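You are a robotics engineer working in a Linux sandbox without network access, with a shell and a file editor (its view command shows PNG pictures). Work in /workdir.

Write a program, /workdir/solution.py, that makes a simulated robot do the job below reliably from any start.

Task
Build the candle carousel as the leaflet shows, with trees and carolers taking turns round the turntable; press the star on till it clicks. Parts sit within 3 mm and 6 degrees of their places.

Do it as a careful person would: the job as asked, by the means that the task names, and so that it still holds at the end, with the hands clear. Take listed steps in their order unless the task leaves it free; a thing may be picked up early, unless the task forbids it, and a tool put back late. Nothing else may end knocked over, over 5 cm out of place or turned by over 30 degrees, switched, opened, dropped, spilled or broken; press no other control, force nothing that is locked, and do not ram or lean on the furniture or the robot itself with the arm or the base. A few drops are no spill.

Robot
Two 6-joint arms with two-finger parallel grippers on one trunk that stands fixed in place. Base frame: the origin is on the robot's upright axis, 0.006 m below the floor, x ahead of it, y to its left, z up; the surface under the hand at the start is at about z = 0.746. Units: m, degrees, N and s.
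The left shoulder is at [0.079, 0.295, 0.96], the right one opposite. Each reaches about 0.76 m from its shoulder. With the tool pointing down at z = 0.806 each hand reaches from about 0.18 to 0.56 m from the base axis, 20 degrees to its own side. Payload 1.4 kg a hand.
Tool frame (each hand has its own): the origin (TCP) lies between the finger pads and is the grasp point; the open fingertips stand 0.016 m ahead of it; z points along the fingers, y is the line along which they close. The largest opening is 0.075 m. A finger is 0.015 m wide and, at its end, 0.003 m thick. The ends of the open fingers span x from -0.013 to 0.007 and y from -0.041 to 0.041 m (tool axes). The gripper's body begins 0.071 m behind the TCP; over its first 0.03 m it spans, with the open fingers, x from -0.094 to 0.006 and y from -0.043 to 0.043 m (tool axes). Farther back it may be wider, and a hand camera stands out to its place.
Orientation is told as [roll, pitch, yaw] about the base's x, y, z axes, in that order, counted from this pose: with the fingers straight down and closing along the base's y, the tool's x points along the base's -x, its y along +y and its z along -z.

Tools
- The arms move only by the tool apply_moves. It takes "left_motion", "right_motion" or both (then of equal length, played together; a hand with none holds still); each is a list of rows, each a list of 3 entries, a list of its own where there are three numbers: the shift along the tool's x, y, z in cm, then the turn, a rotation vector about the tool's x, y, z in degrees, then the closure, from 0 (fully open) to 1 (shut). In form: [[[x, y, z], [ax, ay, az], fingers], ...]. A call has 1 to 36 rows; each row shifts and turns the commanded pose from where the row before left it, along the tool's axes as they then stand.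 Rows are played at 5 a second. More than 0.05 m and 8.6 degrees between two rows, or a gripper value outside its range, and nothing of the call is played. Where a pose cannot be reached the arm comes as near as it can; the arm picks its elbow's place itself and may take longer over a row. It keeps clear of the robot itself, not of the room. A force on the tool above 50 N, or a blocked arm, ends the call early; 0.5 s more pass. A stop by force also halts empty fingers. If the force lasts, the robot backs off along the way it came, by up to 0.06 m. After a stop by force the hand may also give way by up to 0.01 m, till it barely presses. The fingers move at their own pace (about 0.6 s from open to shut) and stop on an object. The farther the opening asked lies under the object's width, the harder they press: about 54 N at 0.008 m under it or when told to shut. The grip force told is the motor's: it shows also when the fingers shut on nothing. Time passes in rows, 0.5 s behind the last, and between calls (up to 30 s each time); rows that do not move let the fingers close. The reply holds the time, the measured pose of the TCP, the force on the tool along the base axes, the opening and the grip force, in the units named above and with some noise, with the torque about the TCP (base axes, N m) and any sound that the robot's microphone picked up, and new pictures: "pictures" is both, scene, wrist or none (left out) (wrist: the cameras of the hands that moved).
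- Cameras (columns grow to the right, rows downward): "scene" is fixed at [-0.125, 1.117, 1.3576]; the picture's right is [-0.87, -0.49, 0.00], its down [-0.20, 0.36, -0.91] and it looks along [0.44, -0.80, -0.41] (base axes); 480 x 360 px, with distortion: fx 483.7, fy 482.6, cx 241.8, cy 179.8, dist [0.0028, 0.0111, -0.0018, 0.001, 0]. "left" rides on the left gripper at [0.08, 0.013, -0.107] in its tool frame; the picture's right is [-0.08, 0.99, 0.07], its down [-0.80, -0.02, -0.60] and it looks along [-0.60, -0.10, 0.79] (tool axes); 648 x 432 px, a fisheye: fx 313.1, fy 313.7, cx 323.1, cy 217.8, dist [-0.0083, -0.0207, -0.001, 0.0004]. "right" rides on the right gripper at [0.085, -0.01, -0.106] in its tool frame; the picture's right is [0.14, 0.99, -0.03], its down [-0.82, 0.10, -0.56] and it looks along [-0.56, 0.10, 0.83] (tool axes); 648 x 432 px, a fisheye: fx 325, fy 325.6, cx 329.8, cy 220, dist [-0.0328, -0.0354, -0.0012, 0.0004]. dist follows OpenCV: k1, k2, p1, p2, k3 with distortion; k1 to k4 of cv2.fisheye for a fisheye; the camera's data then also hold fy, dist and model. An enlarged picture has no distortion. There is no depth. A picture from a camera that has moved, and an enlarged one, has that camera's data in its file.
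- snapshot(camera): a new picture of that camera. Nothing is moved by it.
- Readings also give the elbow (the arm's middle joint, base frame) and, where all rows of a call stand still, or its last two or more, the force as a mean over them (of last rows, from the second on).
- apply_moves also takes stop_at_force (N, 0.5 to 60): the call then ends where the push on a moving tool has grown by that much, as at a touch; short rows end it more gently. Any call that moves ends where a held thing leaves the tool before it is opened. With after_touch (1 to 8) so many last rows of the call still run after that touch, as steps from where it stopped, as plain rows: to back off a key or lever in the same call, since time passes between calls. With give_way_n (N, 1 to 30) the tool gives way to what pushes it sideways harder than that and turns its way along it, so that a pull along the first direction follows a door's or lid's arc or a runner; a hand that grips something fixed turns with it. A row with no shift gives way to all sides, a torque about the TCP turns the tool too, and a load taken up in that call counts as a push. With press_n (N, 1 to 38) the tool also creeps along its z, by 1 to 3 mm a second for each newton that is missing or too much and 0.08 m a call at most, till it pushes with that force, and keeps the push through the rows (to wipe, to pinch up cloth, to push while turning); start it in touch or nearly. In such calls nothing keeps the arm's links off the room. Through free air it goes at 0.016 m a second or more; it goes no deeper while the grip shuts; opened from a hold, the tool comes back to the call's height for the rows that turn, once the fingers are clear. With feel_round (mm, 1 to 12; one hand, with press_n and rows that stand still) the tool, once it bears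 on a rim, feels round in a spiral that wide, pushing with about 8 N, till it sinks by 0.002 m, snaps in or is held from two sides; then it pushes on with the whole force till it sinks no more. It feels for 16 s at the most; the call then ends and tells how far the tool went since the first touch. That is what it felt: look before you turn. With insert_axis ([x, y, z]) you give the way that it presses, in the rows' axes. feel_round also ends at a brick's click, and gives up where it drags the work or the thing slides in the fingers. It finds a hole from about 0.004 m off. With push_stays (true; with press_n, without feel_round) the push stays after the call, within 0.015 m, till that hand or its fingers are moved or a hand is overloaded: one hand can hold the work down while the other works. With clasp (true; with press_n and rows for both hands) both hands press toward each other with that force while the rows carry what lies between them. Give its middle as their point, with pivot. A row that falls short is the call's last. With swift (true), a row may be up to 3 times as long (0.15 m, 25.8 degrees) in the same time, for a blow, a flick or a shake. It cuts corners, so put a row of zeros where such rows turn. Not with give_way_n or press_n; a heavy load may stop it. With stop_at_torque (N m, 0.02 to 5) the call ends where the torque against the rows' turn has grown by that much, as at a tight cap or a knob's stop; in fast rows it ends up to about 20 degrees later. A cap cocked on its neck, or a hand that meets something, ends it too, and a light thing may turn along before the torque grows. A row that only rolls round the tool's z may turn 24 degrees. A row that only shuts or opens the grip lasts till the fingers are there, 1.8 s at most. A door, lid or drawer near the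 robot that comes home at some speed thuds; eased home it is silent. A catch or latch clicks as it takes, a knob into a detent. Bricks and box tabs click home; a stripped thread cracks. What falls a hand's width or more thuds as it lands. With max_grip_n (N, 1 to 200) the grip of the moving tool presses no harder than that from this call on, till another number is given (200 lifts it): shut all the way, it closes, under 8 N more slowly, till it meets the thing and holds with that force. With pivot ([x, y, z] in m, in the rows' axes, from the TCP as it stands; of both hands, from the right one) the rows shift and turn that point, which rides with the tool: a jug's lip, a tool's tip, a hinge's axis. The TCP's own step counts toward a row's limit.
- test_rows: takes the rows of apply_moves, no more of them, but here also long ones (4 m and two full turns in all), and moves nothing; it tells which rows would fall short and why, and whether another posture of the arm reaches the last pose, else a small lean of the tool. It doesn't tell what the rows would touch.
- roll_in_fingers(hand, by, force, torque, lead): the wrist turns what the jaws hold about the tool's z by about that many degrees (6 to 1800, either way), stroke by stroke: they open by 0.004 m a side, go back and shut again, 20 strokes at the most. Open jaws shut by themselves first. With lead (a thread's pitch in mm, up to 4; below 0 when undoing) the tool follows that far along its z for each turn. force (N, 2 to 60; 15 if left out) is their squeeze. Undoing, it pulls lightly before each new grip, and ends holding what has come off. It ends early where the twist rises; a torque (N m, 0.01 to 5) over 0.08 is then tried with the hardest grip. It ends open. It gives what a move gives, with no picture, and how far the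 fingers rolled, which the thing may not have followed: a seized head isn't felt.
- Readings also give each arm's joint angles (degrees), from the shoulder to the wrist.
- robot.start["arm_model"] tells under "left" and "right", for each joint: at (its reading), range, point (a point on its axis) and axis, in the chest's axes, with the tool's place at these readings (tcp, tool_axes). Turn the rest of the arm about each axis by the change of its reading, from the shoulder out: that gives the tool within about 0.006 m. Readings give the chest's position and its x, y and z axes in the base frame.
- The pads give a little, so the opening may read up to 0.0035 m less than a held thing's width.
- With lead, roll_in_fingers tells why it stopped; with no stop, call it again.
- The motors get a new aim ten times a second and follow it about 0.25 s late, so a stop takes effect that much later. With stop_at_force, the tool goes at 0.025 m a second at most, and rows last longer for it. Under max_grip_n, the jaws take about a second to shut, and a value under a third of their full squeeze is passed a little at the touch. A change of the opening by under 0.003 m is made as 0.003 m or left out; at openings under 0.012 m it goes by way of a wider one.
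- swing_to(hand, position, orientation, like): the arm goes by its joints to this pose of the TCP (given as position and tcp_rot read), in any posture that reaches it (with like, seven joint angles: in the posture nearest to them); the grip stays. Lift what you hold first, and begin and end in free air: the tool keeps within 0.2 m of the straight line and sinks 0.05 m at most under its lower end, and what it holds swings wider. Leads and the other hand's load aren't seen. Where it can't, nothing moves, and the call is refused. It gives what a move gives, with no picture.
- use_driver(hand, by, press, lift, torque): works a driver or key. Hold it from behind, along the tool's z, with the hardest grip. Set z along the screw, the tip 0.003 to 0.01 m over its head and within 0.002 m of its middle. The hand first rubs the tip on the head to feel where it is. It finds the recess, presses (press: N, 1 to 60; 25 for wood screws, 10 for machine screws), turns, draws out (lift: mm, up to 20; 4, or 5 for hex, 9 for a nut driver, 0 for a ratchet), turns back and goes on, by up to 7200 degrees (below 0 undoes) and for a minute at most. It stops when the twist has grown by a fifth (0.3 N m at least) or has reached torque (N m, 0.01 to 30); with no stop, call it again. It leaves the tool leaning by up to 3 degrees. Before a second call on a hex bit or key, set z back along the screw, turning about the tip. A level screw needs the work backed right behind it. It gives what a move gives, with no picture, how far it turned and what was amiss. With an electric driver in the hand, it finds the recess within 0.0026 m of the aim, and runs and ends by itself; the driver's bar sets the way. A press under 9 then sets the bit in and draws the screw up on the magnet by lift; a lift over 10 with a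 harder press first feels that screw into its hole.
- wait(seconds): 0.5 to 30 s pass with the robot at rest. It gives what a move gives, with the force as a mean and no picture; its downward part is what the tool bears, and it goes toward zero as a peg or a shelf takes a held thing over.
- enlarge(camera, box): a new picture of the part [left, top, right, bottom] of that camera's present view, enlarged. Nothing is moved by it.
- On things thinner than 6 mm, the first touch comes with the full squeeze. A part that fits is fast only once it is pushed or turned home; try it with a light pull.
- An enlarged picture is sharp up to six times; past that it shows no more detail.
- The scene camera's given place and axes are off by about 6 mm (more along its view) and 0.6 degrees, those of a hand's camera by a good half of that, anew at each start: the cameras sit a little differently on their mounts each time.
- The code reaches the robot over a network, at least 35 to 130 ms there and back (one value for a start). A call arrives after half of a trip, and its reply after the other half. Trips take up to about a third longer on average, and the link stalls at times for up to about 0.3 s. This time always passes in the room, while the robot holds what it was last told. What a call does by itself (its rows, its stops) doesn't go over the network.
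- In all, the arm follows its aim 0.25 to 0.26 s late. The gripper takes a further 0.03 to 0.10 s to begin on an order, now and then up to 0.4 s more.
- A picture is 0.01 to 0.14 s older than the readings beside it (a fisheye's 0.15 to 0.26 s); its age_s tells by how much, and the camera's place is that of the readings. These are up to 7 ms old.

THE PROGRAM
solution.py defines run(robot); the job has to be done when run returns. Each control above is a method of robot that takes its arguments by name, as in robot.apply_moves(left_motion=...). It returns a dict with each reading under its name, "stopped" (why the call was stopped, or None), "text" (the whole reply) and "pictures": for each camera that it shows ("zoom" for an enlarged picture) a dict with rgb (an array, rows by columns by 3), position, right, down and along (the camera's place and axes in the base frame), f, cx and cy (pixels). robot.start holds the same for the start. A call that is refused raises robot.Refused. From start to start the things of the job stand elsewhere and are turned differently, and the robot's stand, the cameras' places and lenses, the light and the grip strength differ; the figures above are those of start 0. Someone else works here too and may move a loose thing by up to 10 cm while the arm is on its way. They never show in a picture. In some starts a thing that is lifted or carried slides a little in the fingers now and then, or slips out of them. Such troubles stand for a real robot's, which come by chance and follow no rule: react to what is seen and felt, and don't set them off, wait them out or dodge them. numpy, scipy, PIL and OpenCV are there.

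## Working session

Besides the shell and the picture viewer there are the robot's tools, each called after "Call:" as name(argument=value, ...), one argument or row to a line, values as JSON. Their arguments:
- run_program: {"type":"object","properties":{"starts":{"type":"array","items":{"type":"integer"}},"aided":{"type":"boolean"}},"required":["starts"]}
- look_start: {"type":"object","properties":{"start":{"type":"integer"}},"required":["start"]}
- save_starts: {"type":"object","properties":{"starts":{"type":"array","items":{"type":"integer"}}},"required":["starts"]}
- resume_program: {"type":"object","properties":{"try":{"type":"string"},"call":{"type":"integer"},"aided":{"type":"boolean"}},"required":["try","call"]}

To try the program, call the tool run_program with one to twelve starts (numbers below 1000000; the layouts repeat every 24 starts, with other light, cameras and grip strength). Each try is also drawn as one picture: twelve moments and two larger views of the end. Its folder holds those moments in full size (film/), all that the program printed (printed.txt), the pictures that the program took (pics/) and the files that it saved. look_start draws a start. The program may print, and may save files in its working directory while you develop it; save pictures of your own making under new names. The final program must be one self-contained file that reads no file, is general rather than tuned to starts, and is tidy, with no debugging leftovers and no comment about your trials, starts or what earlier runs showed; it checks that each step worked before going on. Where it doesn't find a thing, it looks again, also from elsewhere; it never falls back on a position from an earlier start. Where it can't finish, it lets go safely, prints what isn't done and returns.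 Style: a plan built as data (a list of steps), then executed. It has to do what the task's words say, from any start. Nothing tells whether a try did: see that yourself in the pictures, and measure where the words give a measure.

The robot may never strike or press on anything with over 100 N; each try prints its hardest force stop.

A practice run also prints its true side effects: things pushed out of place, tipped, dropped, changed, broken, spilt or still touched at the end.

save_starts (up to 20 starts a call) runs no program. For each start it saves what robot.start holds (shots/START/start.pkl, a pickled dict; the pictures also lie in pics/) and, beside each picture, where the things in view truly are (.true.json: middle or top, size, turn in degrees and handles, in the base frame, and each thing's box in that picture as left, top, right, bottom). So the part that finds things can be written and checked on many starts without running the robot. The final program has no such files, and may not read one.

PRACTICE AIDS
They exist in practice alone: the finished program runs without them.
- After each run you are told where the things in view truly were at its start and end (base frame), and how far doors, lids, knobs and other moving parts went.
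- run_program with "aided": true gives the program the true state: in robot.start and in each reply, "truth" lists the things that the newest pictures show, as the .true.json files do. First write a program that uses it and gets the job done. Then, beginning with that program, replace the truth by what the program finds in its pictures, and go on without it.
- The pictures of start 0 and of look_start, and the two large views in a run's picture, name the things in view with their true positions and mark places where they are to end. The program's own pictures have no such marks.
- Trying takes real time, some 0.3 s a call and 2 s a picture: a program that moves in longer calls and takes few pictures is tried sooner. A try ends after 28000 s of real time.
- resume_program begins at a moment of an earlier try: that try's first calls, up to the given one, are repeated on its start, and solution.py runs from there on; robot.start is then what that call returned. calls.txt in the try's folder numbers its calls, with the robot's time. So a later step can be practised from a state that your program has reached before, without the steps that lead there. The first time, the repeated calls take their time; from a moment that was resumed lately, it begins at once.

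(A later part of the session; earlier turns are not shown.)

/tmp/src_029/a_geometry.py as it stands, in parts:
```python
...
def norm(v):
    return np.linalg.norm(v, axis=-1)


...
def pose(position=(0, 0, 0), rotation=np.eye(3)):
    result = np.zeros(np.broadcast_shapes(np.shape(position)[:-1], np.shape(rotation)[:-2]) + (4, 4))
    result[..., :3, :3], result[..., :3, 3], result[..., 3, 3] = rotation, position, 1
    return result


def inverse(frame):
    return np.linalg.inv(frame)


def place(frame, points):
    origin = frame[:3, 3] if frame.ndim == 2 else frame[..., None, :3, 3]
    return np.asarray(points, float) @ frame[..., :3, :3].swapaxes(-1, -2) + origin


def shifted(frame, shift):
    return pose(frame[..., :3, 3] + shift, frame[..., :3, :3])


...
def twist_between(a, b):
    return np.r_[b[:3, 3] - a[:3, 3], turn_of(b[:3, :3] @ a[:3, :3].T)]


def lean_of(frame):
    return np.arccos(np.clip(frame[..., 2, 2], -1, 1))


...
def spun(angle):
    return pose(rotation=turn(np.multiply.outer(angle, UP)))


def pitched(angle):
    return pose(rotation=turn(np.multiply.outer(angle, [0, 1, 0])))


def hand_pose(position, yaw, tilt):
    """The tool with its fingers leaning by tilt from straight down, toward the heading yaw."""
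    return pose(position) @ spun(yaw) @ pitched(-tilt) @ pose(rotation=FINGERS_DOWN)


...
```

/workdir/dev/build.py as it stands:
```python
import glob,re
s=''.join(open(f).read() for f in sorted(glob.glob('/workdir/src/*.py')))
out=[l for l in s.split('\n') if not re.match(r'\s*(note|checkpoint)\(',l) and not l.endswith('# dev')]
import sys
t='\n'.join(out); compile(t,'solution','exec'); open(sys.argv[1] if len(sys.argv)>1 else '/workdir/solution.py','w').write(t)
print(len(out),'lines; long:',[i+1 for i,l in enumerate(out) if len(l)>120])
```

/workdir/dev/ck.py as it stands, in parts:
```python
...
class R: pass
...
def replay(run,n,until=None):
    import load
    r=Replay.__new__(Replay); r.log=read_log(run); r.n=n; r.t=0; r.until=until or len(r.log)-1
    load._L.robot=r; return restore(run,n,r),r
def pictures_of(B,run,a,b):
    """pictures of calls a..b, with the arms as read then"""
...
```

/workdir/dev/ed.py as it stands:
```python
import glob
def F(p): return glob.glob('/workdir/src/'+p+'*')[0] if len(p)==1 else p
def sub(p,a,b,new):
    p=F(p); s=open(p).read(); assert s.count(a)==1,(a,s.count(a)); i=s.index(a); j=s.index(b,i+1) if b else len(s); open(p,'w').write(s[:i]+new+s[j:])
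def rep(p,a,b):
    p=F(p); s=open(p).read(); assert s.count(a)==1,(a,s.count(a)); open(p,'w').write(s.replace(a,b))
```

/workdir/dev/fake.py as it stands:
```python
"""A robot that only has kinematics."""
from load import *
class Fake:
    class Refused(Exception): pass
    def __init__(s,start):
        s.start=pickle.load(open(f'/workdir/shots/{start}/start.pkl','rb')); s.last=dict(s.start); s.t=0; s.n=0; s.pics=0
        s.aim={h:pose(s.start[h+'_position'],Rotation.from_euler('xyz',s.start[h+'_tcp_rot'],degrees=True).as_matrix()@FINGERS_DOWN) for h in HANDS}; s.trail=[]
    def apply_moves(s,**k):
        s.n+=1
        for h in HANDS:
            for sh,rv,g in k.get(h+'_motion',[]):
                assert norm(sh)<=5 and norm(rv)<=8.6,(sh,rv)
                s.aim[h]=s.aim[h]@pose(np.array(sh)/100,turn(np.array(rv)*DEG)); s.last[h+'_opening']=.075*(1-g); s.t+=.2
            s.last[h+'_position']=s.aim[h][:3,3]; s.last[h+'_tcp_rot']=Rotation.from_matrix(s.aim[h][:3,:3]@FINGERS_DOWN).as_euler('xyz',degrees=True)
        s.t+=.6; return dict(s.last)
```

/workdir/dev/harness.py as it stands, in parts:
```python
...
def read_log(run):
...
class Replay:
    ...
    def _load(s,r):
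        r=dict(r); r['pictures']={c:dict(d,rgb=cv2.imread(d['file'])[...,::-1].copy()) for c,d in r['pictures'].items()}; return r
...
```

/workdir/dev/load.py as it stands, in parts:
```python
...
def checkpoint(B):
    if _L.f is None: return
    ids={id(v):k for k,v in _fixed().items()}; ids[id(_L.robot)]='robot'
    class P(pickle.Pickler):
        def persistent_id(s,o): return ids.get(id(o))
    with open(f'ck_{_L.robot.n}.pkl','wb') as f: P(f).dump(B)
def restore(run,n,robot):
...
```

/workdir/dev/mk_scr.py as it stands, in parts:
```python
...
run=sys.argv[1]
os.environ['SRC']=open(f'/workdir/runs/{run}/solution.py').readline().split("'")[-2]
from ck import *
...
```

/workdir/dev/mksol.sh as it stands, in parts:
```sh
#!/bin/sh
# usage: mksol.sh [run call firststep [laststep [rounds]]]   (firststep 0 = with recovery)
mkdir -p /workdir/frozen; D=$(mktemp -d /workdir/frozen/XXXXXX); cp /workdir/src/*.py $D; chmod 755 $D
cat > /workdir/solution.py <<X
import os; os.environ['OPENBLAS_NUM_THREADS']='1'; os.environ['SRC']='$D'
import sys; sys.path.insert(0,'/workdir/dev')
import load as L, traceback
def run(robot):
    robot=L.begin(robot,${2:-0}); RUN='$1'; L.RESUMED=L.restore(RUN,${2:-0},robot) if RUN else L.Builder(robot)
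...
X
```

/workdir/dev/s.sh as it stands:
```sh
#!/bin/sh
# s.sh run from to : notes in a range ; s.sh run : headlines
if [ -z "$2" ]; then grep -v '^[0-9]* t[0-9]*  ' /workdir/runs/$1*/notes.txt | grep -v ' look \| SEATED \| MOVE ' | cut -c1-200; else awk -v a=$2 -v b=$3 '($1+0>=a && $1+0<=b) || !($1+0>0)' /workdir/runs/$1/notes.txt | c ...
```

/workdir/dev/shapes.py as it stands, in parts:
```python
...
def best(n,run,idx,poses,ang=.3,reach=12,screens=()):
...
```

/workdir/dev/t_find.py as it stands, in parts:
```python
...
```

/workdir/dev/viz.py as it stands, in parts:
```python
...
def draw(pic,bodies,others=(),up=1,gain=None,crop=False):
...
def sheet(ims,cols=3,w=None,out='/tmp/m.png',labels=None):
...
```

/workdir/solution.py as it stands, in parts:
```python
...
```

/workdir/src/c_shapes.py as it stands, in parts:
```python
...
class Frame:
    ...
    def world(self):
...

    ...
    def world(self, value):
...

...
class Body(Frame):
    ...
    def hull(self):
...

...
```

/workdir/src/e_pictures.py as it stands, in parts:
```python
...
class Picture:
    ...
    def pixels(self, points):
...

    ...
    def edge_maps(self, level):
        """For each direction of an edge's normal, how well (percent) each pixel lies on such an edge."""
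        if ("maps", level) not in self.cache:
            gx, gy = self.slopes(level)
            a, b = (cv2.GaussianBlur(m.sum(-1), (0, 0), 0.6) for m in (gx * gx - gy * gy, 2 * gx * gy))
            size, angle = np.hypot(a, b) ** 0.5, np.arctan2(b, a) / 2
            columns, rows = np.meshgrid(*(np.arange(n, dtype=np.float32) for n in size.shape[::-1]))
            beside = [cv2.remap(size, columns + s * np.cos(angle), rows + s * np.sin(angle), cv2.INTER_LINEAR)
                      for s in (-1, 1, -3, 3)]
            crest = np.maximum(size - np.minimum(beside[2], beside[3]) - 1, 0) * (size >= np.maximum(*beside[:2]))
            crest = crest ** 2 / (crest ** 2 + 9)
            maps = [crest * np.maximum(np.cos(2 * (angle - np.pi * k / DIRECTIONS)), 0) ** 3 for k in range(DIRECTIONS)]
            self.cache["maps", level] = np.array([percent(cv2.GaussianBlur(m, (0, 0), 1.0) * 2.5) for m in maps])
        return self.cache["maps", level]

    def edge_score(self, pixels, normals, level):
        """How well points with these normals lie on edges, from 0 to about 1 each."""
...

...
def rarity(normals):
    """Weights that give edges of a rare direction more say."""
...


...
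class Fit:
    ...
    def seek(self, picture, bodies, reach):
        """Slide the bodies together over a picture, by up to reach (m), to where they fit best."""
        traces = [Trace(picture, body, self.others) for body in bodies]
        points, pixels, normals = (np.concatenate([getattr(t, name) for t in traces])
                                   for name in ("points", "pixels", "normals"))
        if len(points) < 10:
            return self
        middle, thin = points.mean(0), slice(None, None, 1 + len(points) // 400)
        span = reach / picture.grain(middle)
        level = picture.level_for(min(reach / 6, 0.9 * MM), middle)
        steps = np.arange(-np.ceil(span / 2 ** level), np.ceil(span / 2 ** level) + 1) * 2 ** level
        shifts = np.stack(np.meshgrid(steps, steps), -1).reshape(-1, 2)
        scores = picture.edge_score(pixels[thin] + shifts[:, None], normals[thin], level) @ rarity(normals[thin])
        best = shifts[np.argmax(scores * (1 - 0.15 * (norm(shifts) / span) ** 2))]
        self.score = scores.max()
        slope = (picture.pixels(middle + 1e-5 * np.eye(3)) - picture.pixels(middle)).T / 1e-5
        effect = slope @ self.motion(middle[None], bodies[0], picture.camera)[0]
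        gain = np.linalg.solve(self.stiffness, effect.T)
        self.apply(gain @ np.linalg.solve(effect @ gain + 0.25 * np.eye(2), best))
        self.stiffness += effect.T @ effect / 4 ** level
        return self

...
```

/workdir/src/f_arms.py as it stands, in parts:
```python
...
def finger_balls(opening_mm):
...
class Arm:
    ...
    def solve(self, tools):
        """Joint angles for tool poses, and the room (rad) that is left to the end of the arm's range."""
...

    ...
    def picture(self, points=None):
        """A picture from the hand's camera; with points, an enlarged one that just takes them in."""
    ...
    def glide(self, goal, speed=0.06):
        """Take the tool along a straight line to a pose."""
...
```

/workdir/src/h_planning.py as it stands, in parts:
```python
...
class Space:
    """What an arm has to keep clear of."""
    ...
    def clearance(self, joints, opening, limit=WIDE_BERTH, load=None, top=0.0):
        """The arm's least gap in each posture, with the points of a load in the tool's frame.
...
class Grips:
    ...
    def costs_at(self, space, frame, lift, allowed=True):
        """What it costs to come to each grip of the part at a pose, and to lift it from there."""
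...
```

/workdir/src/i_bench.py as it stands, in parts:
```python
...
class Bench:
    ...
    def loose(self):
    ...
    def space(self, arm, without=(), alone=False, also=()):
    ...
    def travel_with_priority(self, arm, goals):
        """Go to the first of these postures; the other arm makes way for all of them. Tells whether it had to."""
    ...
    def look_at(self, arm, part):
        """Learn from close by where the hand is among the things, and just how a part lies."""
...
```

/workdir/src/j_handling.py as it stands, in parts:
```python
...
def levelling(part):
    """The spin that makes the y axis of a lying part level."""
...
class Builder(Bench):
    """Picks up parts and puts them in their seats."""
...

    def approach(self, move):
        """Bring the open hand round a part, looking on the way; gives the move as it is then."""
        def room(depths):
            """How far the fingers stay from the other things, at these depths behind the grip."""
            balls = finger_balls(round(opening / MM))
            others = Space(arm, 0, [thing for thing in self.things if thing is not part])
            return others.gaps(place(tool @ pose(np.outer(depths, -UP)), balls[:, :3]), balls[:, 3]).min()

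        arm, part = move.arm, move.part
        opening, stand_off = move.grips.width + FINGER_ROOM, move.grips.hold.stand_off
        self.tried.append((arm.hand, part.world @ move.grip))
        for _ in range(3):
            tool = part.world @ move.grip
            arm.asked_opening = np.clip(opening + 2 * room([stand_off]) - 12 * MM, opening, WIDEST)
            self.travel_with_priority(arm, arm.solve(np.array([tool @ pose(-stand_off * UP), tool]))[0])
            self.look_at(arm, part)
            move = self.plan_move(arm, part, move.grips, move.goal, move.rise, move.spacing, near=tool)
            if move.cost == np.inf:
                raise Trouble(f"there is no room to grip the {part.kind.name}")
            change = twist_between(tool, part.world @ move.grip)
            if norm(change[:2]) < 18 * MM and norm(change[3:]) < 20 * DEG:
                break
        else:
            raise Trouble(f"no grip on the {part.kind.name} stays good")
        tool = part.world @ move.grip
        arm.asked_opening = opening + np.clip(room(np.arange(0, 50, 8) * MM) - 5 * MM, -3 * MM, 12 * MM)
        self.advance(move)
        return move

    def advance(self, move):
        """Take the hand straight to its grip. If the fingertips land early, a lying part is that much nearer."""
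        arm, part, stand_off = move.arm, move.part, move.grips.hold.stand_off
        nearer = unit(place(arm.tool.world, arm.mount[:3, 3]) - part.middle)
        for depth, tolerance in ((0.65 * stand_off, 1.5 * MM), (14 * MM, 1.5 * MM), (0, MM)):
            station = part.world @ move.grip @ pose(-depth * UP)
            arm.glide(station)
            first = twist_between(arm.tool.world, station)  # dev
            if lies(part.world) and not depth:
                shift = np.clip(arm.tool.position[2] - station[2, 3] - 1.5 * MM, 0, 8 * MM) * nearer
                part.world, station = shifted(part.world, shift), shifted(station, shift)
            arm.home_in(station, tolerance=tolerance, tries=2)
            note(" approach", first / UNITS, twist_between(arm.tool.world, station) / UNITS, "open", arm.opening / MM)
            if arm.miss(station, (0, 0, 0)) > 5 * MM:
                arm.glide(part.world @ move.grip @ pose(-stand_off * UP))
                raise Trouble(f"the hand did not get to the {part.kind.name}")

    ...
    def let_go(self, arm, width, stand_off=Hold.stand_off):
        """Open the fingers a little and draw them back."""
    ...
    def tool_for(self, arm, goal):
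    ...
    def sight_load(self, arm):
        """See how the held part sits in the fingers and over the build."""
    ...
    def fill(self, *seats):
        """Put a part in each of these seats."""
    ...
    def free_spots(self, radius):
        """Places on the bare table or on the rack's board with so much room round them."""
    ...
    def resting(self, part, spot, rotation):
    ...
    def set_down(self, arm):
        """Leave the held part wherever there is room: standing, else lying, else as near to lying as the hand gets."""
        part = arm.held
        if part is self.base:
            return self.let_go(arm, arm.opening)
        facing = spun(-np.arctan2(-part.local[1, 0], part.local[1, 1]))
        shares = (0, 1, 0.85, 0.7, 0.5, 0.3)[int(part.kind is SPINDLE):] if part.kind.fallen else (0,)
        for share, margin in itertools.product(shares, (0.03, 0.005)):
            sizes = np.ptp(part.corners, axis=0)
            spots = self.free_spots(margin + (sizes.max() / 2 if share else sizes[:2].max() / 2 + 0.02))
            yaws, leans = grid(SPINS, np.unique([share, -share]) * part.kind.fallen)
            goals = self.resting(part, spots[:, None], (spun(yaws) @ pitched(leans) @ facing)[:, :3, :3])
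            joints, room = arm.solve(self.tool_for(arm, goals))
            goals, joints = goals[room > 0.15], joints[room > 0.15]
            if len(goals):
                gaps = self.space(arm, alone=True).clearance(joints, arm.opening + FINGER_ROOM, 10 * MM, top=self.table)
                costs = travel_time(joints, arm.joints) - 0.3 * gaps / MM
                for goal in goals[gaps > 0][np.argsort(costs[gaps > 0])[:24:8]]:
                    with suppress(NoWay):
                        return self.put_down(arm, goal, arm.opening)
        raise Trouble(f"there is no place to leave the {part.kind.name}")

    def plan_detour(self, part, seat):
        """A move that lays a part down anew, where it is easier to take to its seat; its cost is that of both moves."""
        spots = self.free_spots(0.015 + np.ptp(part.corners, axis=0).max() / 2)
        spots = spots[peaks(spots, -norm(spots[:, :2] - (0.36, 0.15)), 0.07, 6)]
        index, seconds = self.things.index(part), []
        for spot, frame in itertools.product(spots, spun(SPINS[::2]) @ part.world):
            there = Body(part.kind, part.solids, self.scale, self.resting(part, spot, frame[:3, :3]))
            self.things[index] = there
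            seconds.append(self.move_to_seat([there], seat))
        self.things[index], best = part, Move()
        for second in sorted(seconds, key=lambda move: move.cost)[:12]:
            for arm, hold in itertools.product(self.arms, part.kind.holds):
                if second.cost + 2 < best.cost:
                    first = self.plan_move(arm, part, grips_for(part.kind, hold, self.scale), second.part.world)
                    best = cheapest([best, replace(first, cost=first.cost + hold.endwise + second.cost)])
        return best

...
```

```bash
cd /workdir/dev && python - <<'E'
from ed import *
sub('j','''    def approach(self, move):''','''            self.look_at(arm, part)''','''    def widest_opening(self, move, depths, most, gap):
        """The widest opening, up to most, that leaves the hand a gap at these depths behind its grip."""
        arm, openings = move.arm, np.linspace(most, move.grips.width + FINGER_ROOM - 3 * MM, 8)
        postures = arm.solve(move.part.world @ move.grip @ pose(np.outer(depths, -UP)))[0]
        others = Space(arm, 0, [thing for thing in self.things if thing is not move.part] + [SHELF])
        gaps = np.array([others.clearance(postures, min(opening, WIDEST), gap).min() for opening in openings])
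        return min(openings[np.argmax(gaps > gaps[-1] - 0.5 * MM)], WIDEST)

    def approach(self, move):
        """Bring the open hand round a part, looking on the way; gives the move as it is then."""
        arm, part, stand_off = move.arm, move.part, move.grips.hold.stand_off
        self.tried.append((arm.hand, part.world @ move.grip))
        for _ in range(3):
            tool = part.world @ move.grip
            arm.asked_opening = self.widest_opening(move, [stand_off], WIDEST, 10 * MM)
            self.travel_with_priority(arm, arm.solve(np.array([tool @ pose(-stand_off * UP), tool]))[0])
''')
rep('j','''        tool = part.world @ move.grip
        arm.asked_opening = opening + np.clip(room(np.arange(0, 50, 8) * MM) - 5 * MM, -3 * MM, 12 * MM)
''','''        arm.asked_opening = self.widest_opening(move, np.arange(0, 50, 8) * MM, move.grips.width + 23 * MM, 9 * MM)
''')
E
echo done
```

```text
done
```

```bash
cd /workdir/dev && python - <<'E'
from ed import *
sub('j','''    def widest_opening(self''','''            self.look_at(arm, part)''','''    def approach(self, move):
        """Bring the open hand round a part, looking on the way; gives the move as it is then."""
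        def room(depths):
            """How far the fingers stay from the other things and the robot, at these depths behind the grip."""
            balls, tools = finger_balls(round(opening / MM)), tool @ pose(np.outer(depths, -UP))
            others = Space(arm, 0, [thing for thing in self.things if thing is not part])
            return min(*others.gaps(place(tools, balls[:, :3]), balls[:, 3]),
                       *Space(arm, 0, [SHELF]).clearance(arm.solve(tools)[0], opening))

        arm, part = move.arm, move.part
        opening, stand_off = move.grips.width + FINGER_ROOM, move.grips.hold.stand_off
        self.tried.append((arm.hand, part.world @ move.grip))
        for _ in range(3):
            tool = part.world @ move.grip
            arm.asked_opening = np.clip(opening + 2 * room([stand_off]) - 12 * MM, opening, WIDEST)
            self.travel_with_priority(arm, arm.solve(np.array([tool @ pose(-stand_off * UP), tool]))[0])
''')
rep('j','''        arm.asked_opening = self.widest_opening(move, np.arange(0, 50, 8) * MM, move.grips.width + 23 * MM, 9 * MM)
''','''        tool = part.world @ move.grip
        arm.asked_opening = opening + np.clip(room(np.arange(0, 50, 8) * MM) - 5 * MM, -3 * MM, 12 * MM)
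''')
E
cat > /tmp/r1.py <<'E'
from ck import *
import load as L
B=restore('029_start72',534,R())
for p in B.loose(): print(p.kind.name,B.base.own(p.middle)/MM,lean_of(p.world)/DEG,B.base.own(p.hull())[:,2].min()/MM, place(inverse(B.base.world)@p.world,[[0,0,0],[0,0,.069]])/MM)
L_=read_log('029_start72')
P=pictures_of(B,'029_start72',526,534)
sheet([draw(p,[t for t in B.loose() if t.kind is CANDLE],B.things) for p in P],3,420)
E
python - < /tmp/r1.py 2>&1 | tail -30; sh s.sh 029_start71 862 866 160;  sh s.sh 029_start71 943 957 160; sh s.sh 029_start71 657 661 160; sh s.sh 029_start71 704 708 160
```

```text
fan [  94.54 -253.1    34.82] 0.4544416999118063 14.312832151014561 [[  98.78 -264.71   15.07]
 [  98.91 -264.18   84.07]]
star [-50.24 266.02  11.57] 99.73330035597222 2.8017040633979566 [[-74.7  275.8   15.92]
 [ -7.04 282.68   4.25]]
candle [ 62.05 230.11  40.06] 0.10584936976696482 5.598131640982122 [[ 64.92 240.53   5.86]
 [ 64.8  240.52  74.86]]
candle [-85.78   2.23  39.77] 97.34981870362198 29.44954535485345 [[ -59.02   20.67   46.18]
 [-117.74  -14.46   37.35]]
862 t1467   build 2 0.75 ([-0.2 0.2 -0.1 -0.0 -0.1 -0.0] [0.4 -0.4 1.0 -0.1 -0.2 0.1])
862 t1467 SEATED fan [0.0 -0.0 -0.4 -0.3 0.2 -0.1] (0.76 0.70) at [0.6 -0.1 176.3]
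862 t1467 STAGE star left 12.93 for inf hold (21.60)
864 t1483   near [0.8 -1.1 2.1 0.1 -0.3 0.3] ()
865 t1483   close star [-0.2 -0.4 4.7 3.1 -2.5 0.8] (0.89)
865 t1483 TROUBLE put the star on the fan : there is no room to grip the star 
943 t1653 STAGE star right 4.83 for 6.97 hold (9)
946 t1672   near [-2.1 -2.0 0.1 0.2 0.8 0.8] ()
947 t1672   close star [-0.5 1.7 5.0 9.8 -2.9 1.9] (0.95)
949 t1676   near [-3.6 1.3 -1.5 0.0 0.8 1.0] ()
950 t1676   close star [0.1 1.5 -0.5 0.1 0.6 0.5] (0.94)
951 t1678  approach [-0.6 -0.2 -0.9 0.2 0.1 0.1] [-0.6 -0.2 -0.9 0.2 0.1 0.1] open 28.60
952 t1679  approach [0.5 0.8 -0.7 0.1 -0.1 0.2] [0.5 0.8 -0.7 0.1 -0.1 0.2] open 28.60
955 t1683  approach [-0.9 -2.4 -7.4 -0.5 0.2 0.0] [-2.6 -6.1 -3.9 -1.4 0.5 0.0] open 28.60
956 t1685 TROUBLE put the star on the fan : the hand did not get to the star 
657 t1033   close candle [2.3 -1.3 1.3 0.7 -0.4 -27.7] (0.30 0.44 0.20 0.84)
657 t1033  scrutiny candle [328.7 35.4 775.8] 99.26 merit 0.45 0.84 spare 0.14
657 t1033 BASE [397.0 28.2 733.8] [0.0 0.0 0.0]
657 t1033 STAGE candle left 5.63 for inf hold (44 54)
660 t1050   near [1.9 0.1 -2.4 0.3 0.2 -0.0] ((car 0.78 0.13) (can 0.08 -0.10))
660 t1050 NEARBY candle ()
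660 t1050 TROUBLE stand the candles in the cups : the candle is not where it was 
704 t1160   close candle [0.9 -2.2 3.2 0.3 -0.3 -0.1] (0.89)
704 t1160  scrutiny candle [339.3 26.6 764.5] 75.93 merit 0.66 0.89 spare 0.25
704 t1160 BASE [396.9 28.3 733.8] [0.0 0.0 0.0]
704 t1160 MOVE candle [-85.0 0.0 18.8] right 3.91 tilt 24.00 (44 54)
707 t1170   near [0.1 -2.2 4.5 0.6 -0.2 0.9] ((can 0.08 -0.33))
707 t1170 NEARBY candle ()
707 t1170 TROUBLE stand the candles in the cups : the candle is not where it was 
```

View /tmp/m.png

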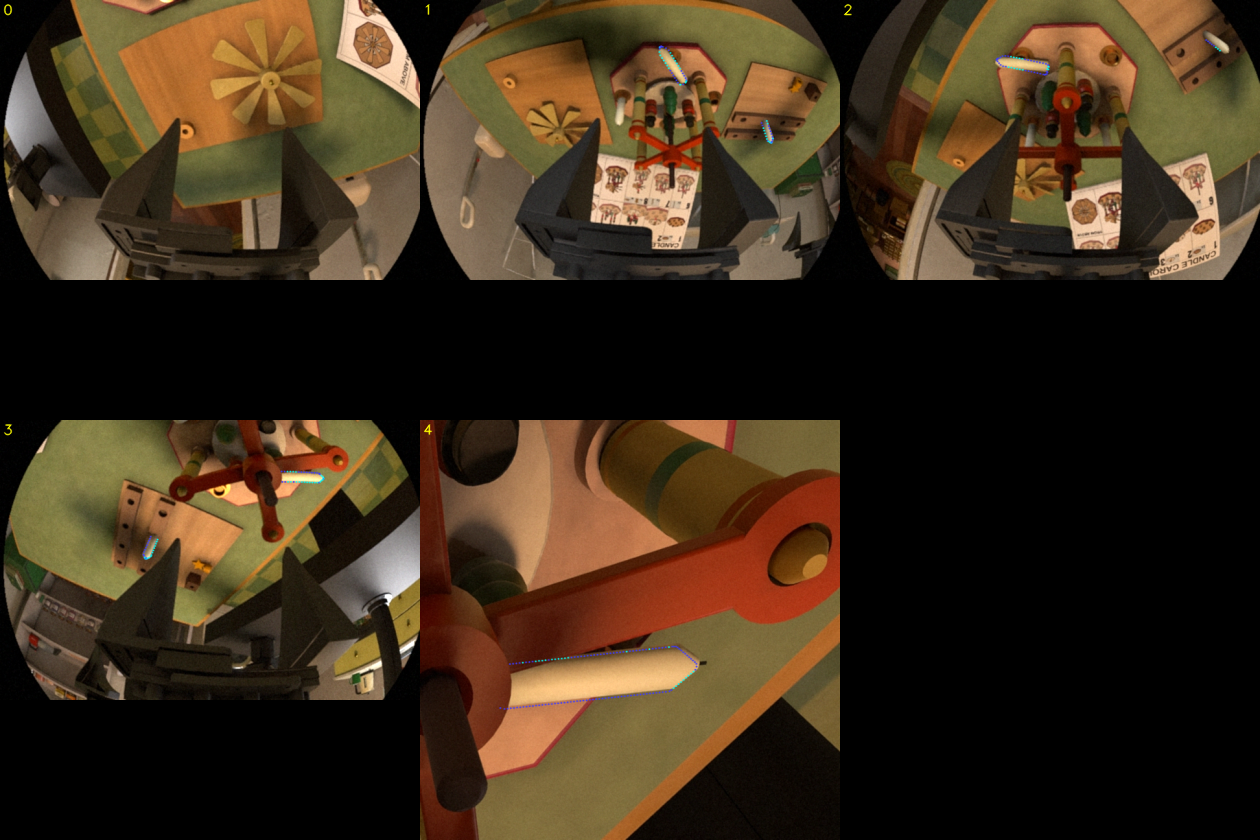

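```bash
cd /workdir/dev && cat > /tmp/r1.py <<'E'
from ck import *
import load as L
B=restore('029_start72',534,R())
p=B.loose()[-1]; seat=[s for s in PLAN[9].seats if s not in B.seated][0]
print(len(B.free_spots(.05)))
for arm in B.arms:
    g=grips_for(CANDLE,CANDLE.holds[0],B.scale); sp=B.space(arm,[p],alone=True)
    c=g.costs_at(sp,p.world@levelling(p),40*MM)+g.costs; print(arm.hand,np.isfinite(c).sum(),c.min())
    for k,(b,*_) in enumerate(list(sp.bodies)):
        s2=Space(arm,B.table,[b]); c=g.costs_at(s2,p.world@levelling(p),40*MM)+g.costs
        print(b.kind.name if b.kind else None,np.isfinite(c).sum(),end='; ')
    print()
print(len(B.keep_out),B.lost)
E
python - < /tmp/r1.py 2>&1 | tail -30
```

```text
43
left 7 2.387615725043798
base 95; rack 115; cross 9; turntable 92; pillar 115; pillar 24; tree 63; tree 113; caroler 70; caroler 115; pillar 66; pillar 115; spindle 62; candle 107; candle 115; fan 115; star 115; candle 115; None 115; None 111; 
right 1 11.968044116931251
base 55; rack 55; cross 1; turntable 52; pillar 47; pillar 18; tree 33; tree 51; caroler 47; caroler 46; pillar 50; pillar 28; spindle 23; candle 55; candle 55; fan 55; star 55; candle 55; None 55; None 55; 
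1 []
```

```bash
cd /workdir/dev && python - <<'E'
from ed import *
rep('j','''        for second in sorted(seconds, key=lambda move: move.cost)[:12]:
            for arm, hold in itertools.product(self.arms, part.kind.holds):
                if second.cost + 2 < best.cost:
''','''        for rank, second in enumerate(sorted(seconds, key=lambda move: move.cost)):
            for arm, hold in itertools.product(self.arms, part.kind.holds):
                if second.cost + (2 if rank < 12 else 20) < best.cost:
''')
rep('j','''                part.world, station = shifted(part.world, shift), shifted(station, shift)
''','''                part.world, station = shifted(part.world, shift), shifted(station, shift)
                if norm(shift) > 2 * MM:
                    arm.glide(station @ pose(-14 * MM * UP))
                    arm.glide(station)
''')
sub('j','''        """Leave the held part wherever there is room''','''            joints, room = arm.solve(self.tool_for(arm, goals))''','''        """Leave the held part wherever there is room: standing, else lying, else as the hand can bring it down."""
        part = arm.held
        if part is self.base:
            return self.let_go(arm, arm.opening)
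        facing, sizes = spun(-np.arctan2(-part.local[1, 0], part.local[1, 1])), np.ptp(part.corners, axis=0)
        shares = (0, 1, 0.85, 0.7, 0.5, 0.3)[int(part.kind is SPINDLE):] if part.kind.fallen else (0,)
        attitudes = [pitched(np.unique([share, -share]) * part.kind.fallen) @ facing for share in shares]
        attitudes.append(hand_pose((0, 0, 0), 0.0, np.radians([-25, 0, 25])) @ part.local)
        for leans, margin in itertools.product(attitudes, (0.03, 0.005)):
            spots = self.free_spots(margin + (sizes.max() / 2 if len(leans) > 1 else sizes[:2].max() / 2 + 0.02))
            goals = self.resting(part, spots[:, None], (spun(SPINS)[:, None] @ leans).reshape(-1, 4, 4)[:, :3, :3])
''')
E
cat > t_load.py <<'E'
"""replay one fill with the old source up to a call, then run the new sight_load on the same pictures"""
import subprocess,sys,os
run,ck,at=sys.argv[1],int(sys.argv[2]),int(sys.argv[3])
if os.environ.get('SRC'):
    from ck import *
    import load as L
    B,r=replay(run,ck); seats=PLAN[int(sys.argv[4])].seats; o=L.Builder.sight_load; L.note=lambda *a:0
    def sl(s,arm):
        if r.n>=at:
            L._L.f=1; os.chdir('/workdir/runs/'+run); checkpoint(s); print('saved',r.n); sys.exit()
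        o(s,arm)
    L.Builder.sight_load=sl; B.fill(*seats)
else:
    from ck import *
    import load as L
    B,r=replay(run,at); arm=[a for a in B.arms if a.held][0]
    pics={r.log[i][1]['camera']:r._load(r.log[i][2]) for i in (at+1,at+2) if r.log[i][0]=='enlarge'}
    class Q:
        def enlarge(s,camera,box): return pics[camera]
    for a in B.arms: a.robot=Q()
    was=arm.held.world; B.sight_load(arm); print('foot moved',twist_between(was,arm.held.world)/UNITS)
E
for a in "029_start65 451 473 8" "029_start72 458 470 9" "029_start71 566 576 9"; do SRC=/tmp/src_029 python t_load.py $a; python t_load.py $a; done 2>&1 | tail -20; ls ../runs/029_start72 | grep ck_3
```

```text
    B,r=replay(run,ck); seats=PLAN[int(sys.argv[4])].seats; o=L.Builder.sight_load; L.note=lambda *a:0
        ~~~~~~^^^^^^^^
  File "/workdir/dev/ck.py", line 12, in replay
    r=Replay.__new__(Replay); r.log=read_log(run); r.n=n; r.t=0; r.until=until or len(r.log)-1
                                    ~~~~~~~~^^^^^
  File "/workdir/dev/harness.py", line 19, in read_log
    d=sorted(glob.glob(f'/workdir/runs/{run}*'))[0]; out=[]
      ~~~~~~~~~~~~~~~~~~~~~~~~~~~~~~~~~~~~~~~~~~^^^
IndexError: list index out of range
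Traceback (most recent call last):
  File "/workdir/dev/t_load.py", line 16, in <module>
    B,r=replay(run,at); arm=[a for a in B.arms if a.held][0]
        ~~~~~~^^^^^^^^
  File "/workdir/dev/ck.py", line 12, in replay
    r=Replay.__new__(Replay); r.log=read_log(run); r.n=n; r.t=0; r.until=until or len(r.log)-1
                                    ~~~~~~~~^^^^^
  File "/workdir/dev/harness.py", line 19, in read_log
    d=sorted(glob.glob(f'/workdir/runs/{run}*'))[0]; out=[]
      ~~~~~~~~~~~~~~~~~~~~~~~~~~~~~~~~~~~~~~~~~~^^^
IndexError: list index out of range
ck_317.pkl
ck_342.pkl
ck_367.pkl
```

```bash
cd /workdir/dev && sed -i 's/\brun\b/RUN/g; s/\bat\b/AT/g' t_load.py && for a in "029_start65 451 473 8" "029_start72 367 382 8" "029_start72 458 470 9" "029_start71 566 576 9"; do SRC=/tmp/src_029 python t_load.py $a; python t_load.py $a; done 2>&1 | tail -20
```

```text
saved 473
473 t0   build 2 0.79 ([-0.0 -0.0 -0.1 -0.0 -0.0 -0.0] [-3.4 -0.6 -2.7 -0.2 0.0 0.9])
473 t0   load (0.89) [3.4 -0.2 -3.9 0.0 -0.0 -0.0]
foot moved [-6.91 -4.84 -2.61 -0.17 -0.01  0.88]
saved 382
382 t0   build 2 0.75 ([-3.6 0.1 -2.6 -0.2 -0.4 -0.1] [0.5 -0.1 0.3 -0.0 0.1 0.0])
382 t0   load (0.90) [4.4 0.4 -4.5 -0.1 0.6 0.0]
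foot moved [-7.26  3.92 -1.99  0.27  0.06 -0.12]
saved 470
470 t0   build 2 0.73 ([0.2 1.8 -2.0 0.3 -0.1 -0.1] [1.1 2.0 -2.1 0.3 -0.6 -0.0])
470 t0   load (0.63) [1.2 -0.1 2.7 -0.2 0.1 -0.1]
foot moved [ 1.84  3.21 -4.27  0.16 -0.35 -0.13]
saved 576
576 t0   build 1 0.81 ([1.5 -0.8 -2.7 0.5 0.5 0.2] [0.0 0.0 0.0 0.0 0.0 0.0])
576 t0   load (0.54 0.51 0.46 0.53 0.42 0.27 0.16 0.12) [0.3 -0.3 -0.1 0.1 1.0 0.0]
foot moved [ 1.02 -0.01 -2.49  1.26 -0.06  0.19]
```

```bash
cd /workdir/dev && cat par.sh t_plan.py; timeout 550 sh par.sh t_plan.py 2>&1 | cut -c1-200 | tail -30
```

```text
export OMP_NUM_THREADS=1 OPENBLAS_NUM_THREADS=1; f=$1; shift; python $f 0 "$@" > /tmp/o0 2>&1 & python $f 1 "$@" > /tmp/o1 2>&1; wait; cat /tmp/o0 /tmp/o1 | sort -n -s -k1,1
from t_find import *
from fake import Fake
R=pickle.load(open('cand.pkl','rb'))
K={k.name:k for k in list(KIT)+[RACK]}
def scene(run):
    d=D[run]; B=Builder(Fake(int(run[9:]))); B.table,B.scale=d['table'],d['scale']; 
    B.zone=F=pose(d['base'][:3,3])@spun(wrap(yaw_of(d['base']),np.pi/2)); B.base=Body(BASE,BASE.solids,B.scale,F)
    for a,(e,m) in zip(B.arms,d['arms']): a.errors,a.mount=e,m
    B.keep_out=[Body(None,LEAFLET,local=F)]
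    B.things=[B.base]+[Body(K[n],K[n].solids,B.scale,W) for n,W,*_ in R[run]]
    spots=B.spots(8*MM); amount,seen=np.sum([p.sample("warm",spots) for p in d['P']],0); B.boards=spots[(amount>.75*seen)&(norm(spots-B.base.position)>.125)]
    for p in d['P']: p.cache={}
    return B
def tilt(m): return round(np.arccos(-m.grip[2,2])/DEG)
if __name__=='__main__':
  runs=[r for r in D if len(sys.argv)<3 or r[9:] in sys.argv[2:]]
  for run in runs[int(sys.argv[1])::2]:
    B=scene(run); t0=time.time(); B.base.world=shifted(B.base.world,B.handy_place()); msg=f"{run[9:]}"
    for st in PLAN:
        if st.action is not Builder.fill: continue
        for _ in st.seats:
            empty=[s for s in st.seats if s not in B.seated]
            if not any(p.kind is s.kind for p in B.loose() for s in empty): msg+=' ?'; s=empty[0]; b=Body(s.kind,s.kind.solids,B.scale,B.pose_of(s)); b.ride_on(B.bearer(s)); B.things.append(b); break
            seat,m=B.next_move(empty)
            if m.cost>2.5: msg+=f' {seat.kind.name[:3]}{m.arm.hand[0].upper()}{tilt(m)}/{m.cost:.1f}'+'_'*bool(lean_of(m.part.world)>.8)+'H'*(m.grips.hold.heights==(9,))
            if m.cost>AWKWARD:
                d=B.plan_detour(m.part,seat); msg+=f'>{d.cost:.1f}'+('h%d'%d.grips.hold.heights[0] if d.grips else '')
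            m.part.world=B.pose_of(seat); m.part.ride_on(B.bearer(seat)); B.seated[seat]=m.part
    print(msg,round(time.time()-t0),'s',flush=True)
0 carL8/2.8 carL8/2.6 ? staL72/3.2_ 6 s
1 staL88/6.6_>4.9h9 16 s
2 carL8/5.3 staL176/inf_>5.8h9 15 s
3 ? ? staL72/15.9_H>5.6h21 14 s
4 carL40/2.5 treR64/41.0_>4.6h18 ? canR40/2.9 staL88/11.5_H>5.6h9 24 s
5 ? 6 s
6 carL0/2.9 staL176/inf_>5.9h9 14 s
8 carL24/8.1>9.7h15 ? ? staL176/inf_>5.3h30 31 s
9 carL40/2.9 canL24/2.8 staL88/3.6_ 5 s
10 staL80/9.4_>5.9h21 14 s
11 carL8/6.1>7.5h15 staL56/10.5_H>7.6h9 31 s
12 carL40/2.6 canL24/2.6 staL88/10.3_H>5.8h9 15 s
13 ? 6 s
14 staL88/10.7_H>5.3h9 15 s
15 carL48/2.8 staL176/inf_>4.7h9 14 s
16 carL32/2.7 carL48/2.7 staL32/8.4>4.1h30 16 s
17 treR8/3.7 carL40/2.9 carL176/inf>7.5h15 staL176/inf_>5.6h9 32 s
18 carL176/inf_>4.5h15 staL176/inf_>5.4h9 26 s
19 carL40/2.5 staL88/9.2_H>5.4h9 15 s
20 carL56/2.7_ treL176/inf_>5.5h18 staL176/inf_>12.2h21 26 s
21 staL88/10.8_H>5.6h9 17 s
22 carL176/inf_>7.3h25 canL24/2.8 21 s
23 treR48/3.4 staL176/inf_>19.7h21 18 s
```

```bash
cd /workdir/dev && python - <<'E'
from ed import *
rep('e','''        scores = picture.edge_score(pixels[thin] + shifts[:, None], normals[thin], level) @ rarity(normals[thin])
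''','''        scores = np.concatenate([picture.edge_score(pixels[thin] + row[:, None], normals[thin], level)
                                 for row in np.split(shifts, len(steps))]) @ rarity(normals[thin])
''')
rep('e','''            maps = [crest * np.maximum(np.cos(2 * (angle - np.pi * k / DIRECTIONS)), 0) ** 3 for k in range(DIRECTIONS)]
''','''            maps = (crest * np.maximum(np.cos(2 * (angle - np.pi * k / DIRECTIONS)), 0) ** 3 for k in range(DIRECTIONS))
''')
E
cat t_find3.py | head -50; timeout 570 sh par.sh t_find3.py 2>&1 | cut -c1-200 | tail -30
```

```text
from viz import *
import glob
def truth(n):
    T={}
    for f in glob.glob(f'/workdir/shots/{n}/pics/*.true.json') or glob.glob(f'/workdir/shots/{n%24}/pics/*.true.json'):
        for t in list(json.load(open(f)).values())[-1]: T[tuple(t['centre'])]=t['name']
    return T
def items(files,k,only=()):
    for f in files:
        D=pickle.load(open(f,'rb'))
        for run in [r for r in D if not only or r in only][k::2]:
            d=D.pop(run)
            for p in d['P']: p.screens=p.screens+[SHELF]; p.cache={}
            yield run,d
if __name__=='__main__':
  for run,d in items(sorted(glob.glob('survey*.pkl')),int(sys.argv[1]),sys.argv[2:]):
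    T=truth(int(run[9:])); b=[c for c,n in T.items() if 'base' in n][0]; off=(d['base'][:3,3]+[0,0,.016]-b)
    F=pose(d['base'][:3,3])@spun(wrap(yaw_of(d['base']),np.pi/2))
    x,y=grid(np.arange(-.3,.12,.003),np.arange(-.55,.55,.003)); spots=place(F,np.c_[x,y,x*0+.004]); t0=time.time()
    rack=find_rack(d['P'],spots-[0,0,.004],d['scale'])
    want=[k for k,n in KIT.items() for _ in range(n)]
    f=find_parts(d['P'],want,[Body(BASE,BASE.solids,d['scale'],d['base'])]+rack,[],spots,d['scale']); msg=''
    for s in f:
        want.remove(s.body.kind); C=[c+off for c,n in T.items() if s.body.kind.name in n]
        e=min([norm(c-s.body.middle)/MM for c in C]+[999]); l=lean_of(s.body.world)/DEG; sure=len(C)==KIT[s.body.kind]
        if (e>14 and sure) or s.merit<.75 or len(s.mounts)<2 and s.merit<1: msg+=f' {s.body.kind.name[:4]} m{s.merit:.2f} n{len(s.mounts)} l{l:.0f}'+(f' E{e:.0f}' if e>14 and sure else '?' if e>14 else '')+';'
    print(run[9:],run[:3],round(time.time()-t0),'s','' if rack else 'NORACK',msg,*['MISSING '+k.name for k in want],flush=True)
6 011 13 s  
8 011 22 s   cand m0.75 n3 l0; pill m0.69 n1 l0; pill m0.61 n3 l0;
9 011 16 s   turn m0.85 n3 l19 E15; cand m0.94 n1 l0; caro m0.74 n2 l0;
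10 011 16 s  
11 011 22 s   fan m0.50 n3 l0?;
12 014 40 s   caro m0.72 n3 l0; spin m0.70 n2 l0; cand m0.69 n3 l0; tree m0.68 n3 l0; cand m0.66 n2 l0; pill m0.66 n3 l1; pill m0.64 n3 l1; pill m0.61 n3 l1; pill m0.60 n2 l0; cand m0.51 n2 l0;
13 014 19 s   star m0.36 n2 l102?;
14 014 13 s  
15 014 13 s   turn m1.15 n3 l1 E19; spin m0.79 n2 l1 E14; caro m1.03 n3 l0 E16; caro m1.00 n3 l1 E15;
16 014 13 s  
17 014 28 s   turn m0.77 n3 l20 E19; tree m0.90 n3 l0 E15; caro m0.84 n3 l1 E15; pill m0.74 n3 l1; caro m0.72 n3 l1 E15; cand m0.71 n3 l0; tree m0.66 n2 l0; pill m0.60 n3 l1; cand m0.44 n2 l0;
18 020 32 s   pill m0.74 n4 l0; turn m0.74 n2 l23 E15; caro m0.66 n4 l1;
18 024 32 s   spin m0.75 n3 l0; turn m0.73 n2 l23 E16; tree m0.72 n4 l0;
18 014 26 s   tree m0.69 n2 l0; tree m0.63 n2 l0; caro m0.56 n2 l0;
19 014 16 s   pill m0.71 n4 l0;
20 020 24 s   cand m0.74 n3 l0; fan m0.54 n2 l3?;
20 014 22 s   cand m0.89 n1 l0; pill m0.79 n1 l0; cand m0.63 n3 l0;
21 014 12 s  
22 014 21 s   pill m0.74 n2 l0;
23 014 41 s   caro m0.87 n1 l1 E18; spin m0.75 n2 l2; cand m0.74 n3 l0; tree m0.74 n3 l0; pill m0.73 n2 l1; cand m0.72 n2 l0; cand m0.72 n2 l0; cand m0.70 n1 l0; turn m0.65 n3 l23 E15;
27 021 15 s   cros m0.94 n1 l2;
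27 022 16 s   cros m0.93 n1 l1;
28 021 13 s   turn m0.85 n1 l1;
28 022 19 s   turn m0.90 n1 l1; caro m1.29 n4 l1 E15; cand m0.67 n4 l0;
30 021 13 s  
30 022 16 s  
42 021 17 s   turn m0.79 n2 l19 E17;
42 022 22 s   turn m0.78 n2 l19 E17;
44 021 20 s  
44 022 20 s  
```

```bash
cd /workdir && python dev/build.py /tmp/check.py && sh dev/mksol.sh '' '' '' '' 6; df -h /workdir | tail -1
```

```text
2447 lines; long: []
/dev/vda        252G  9.2G   72G  12% /
```

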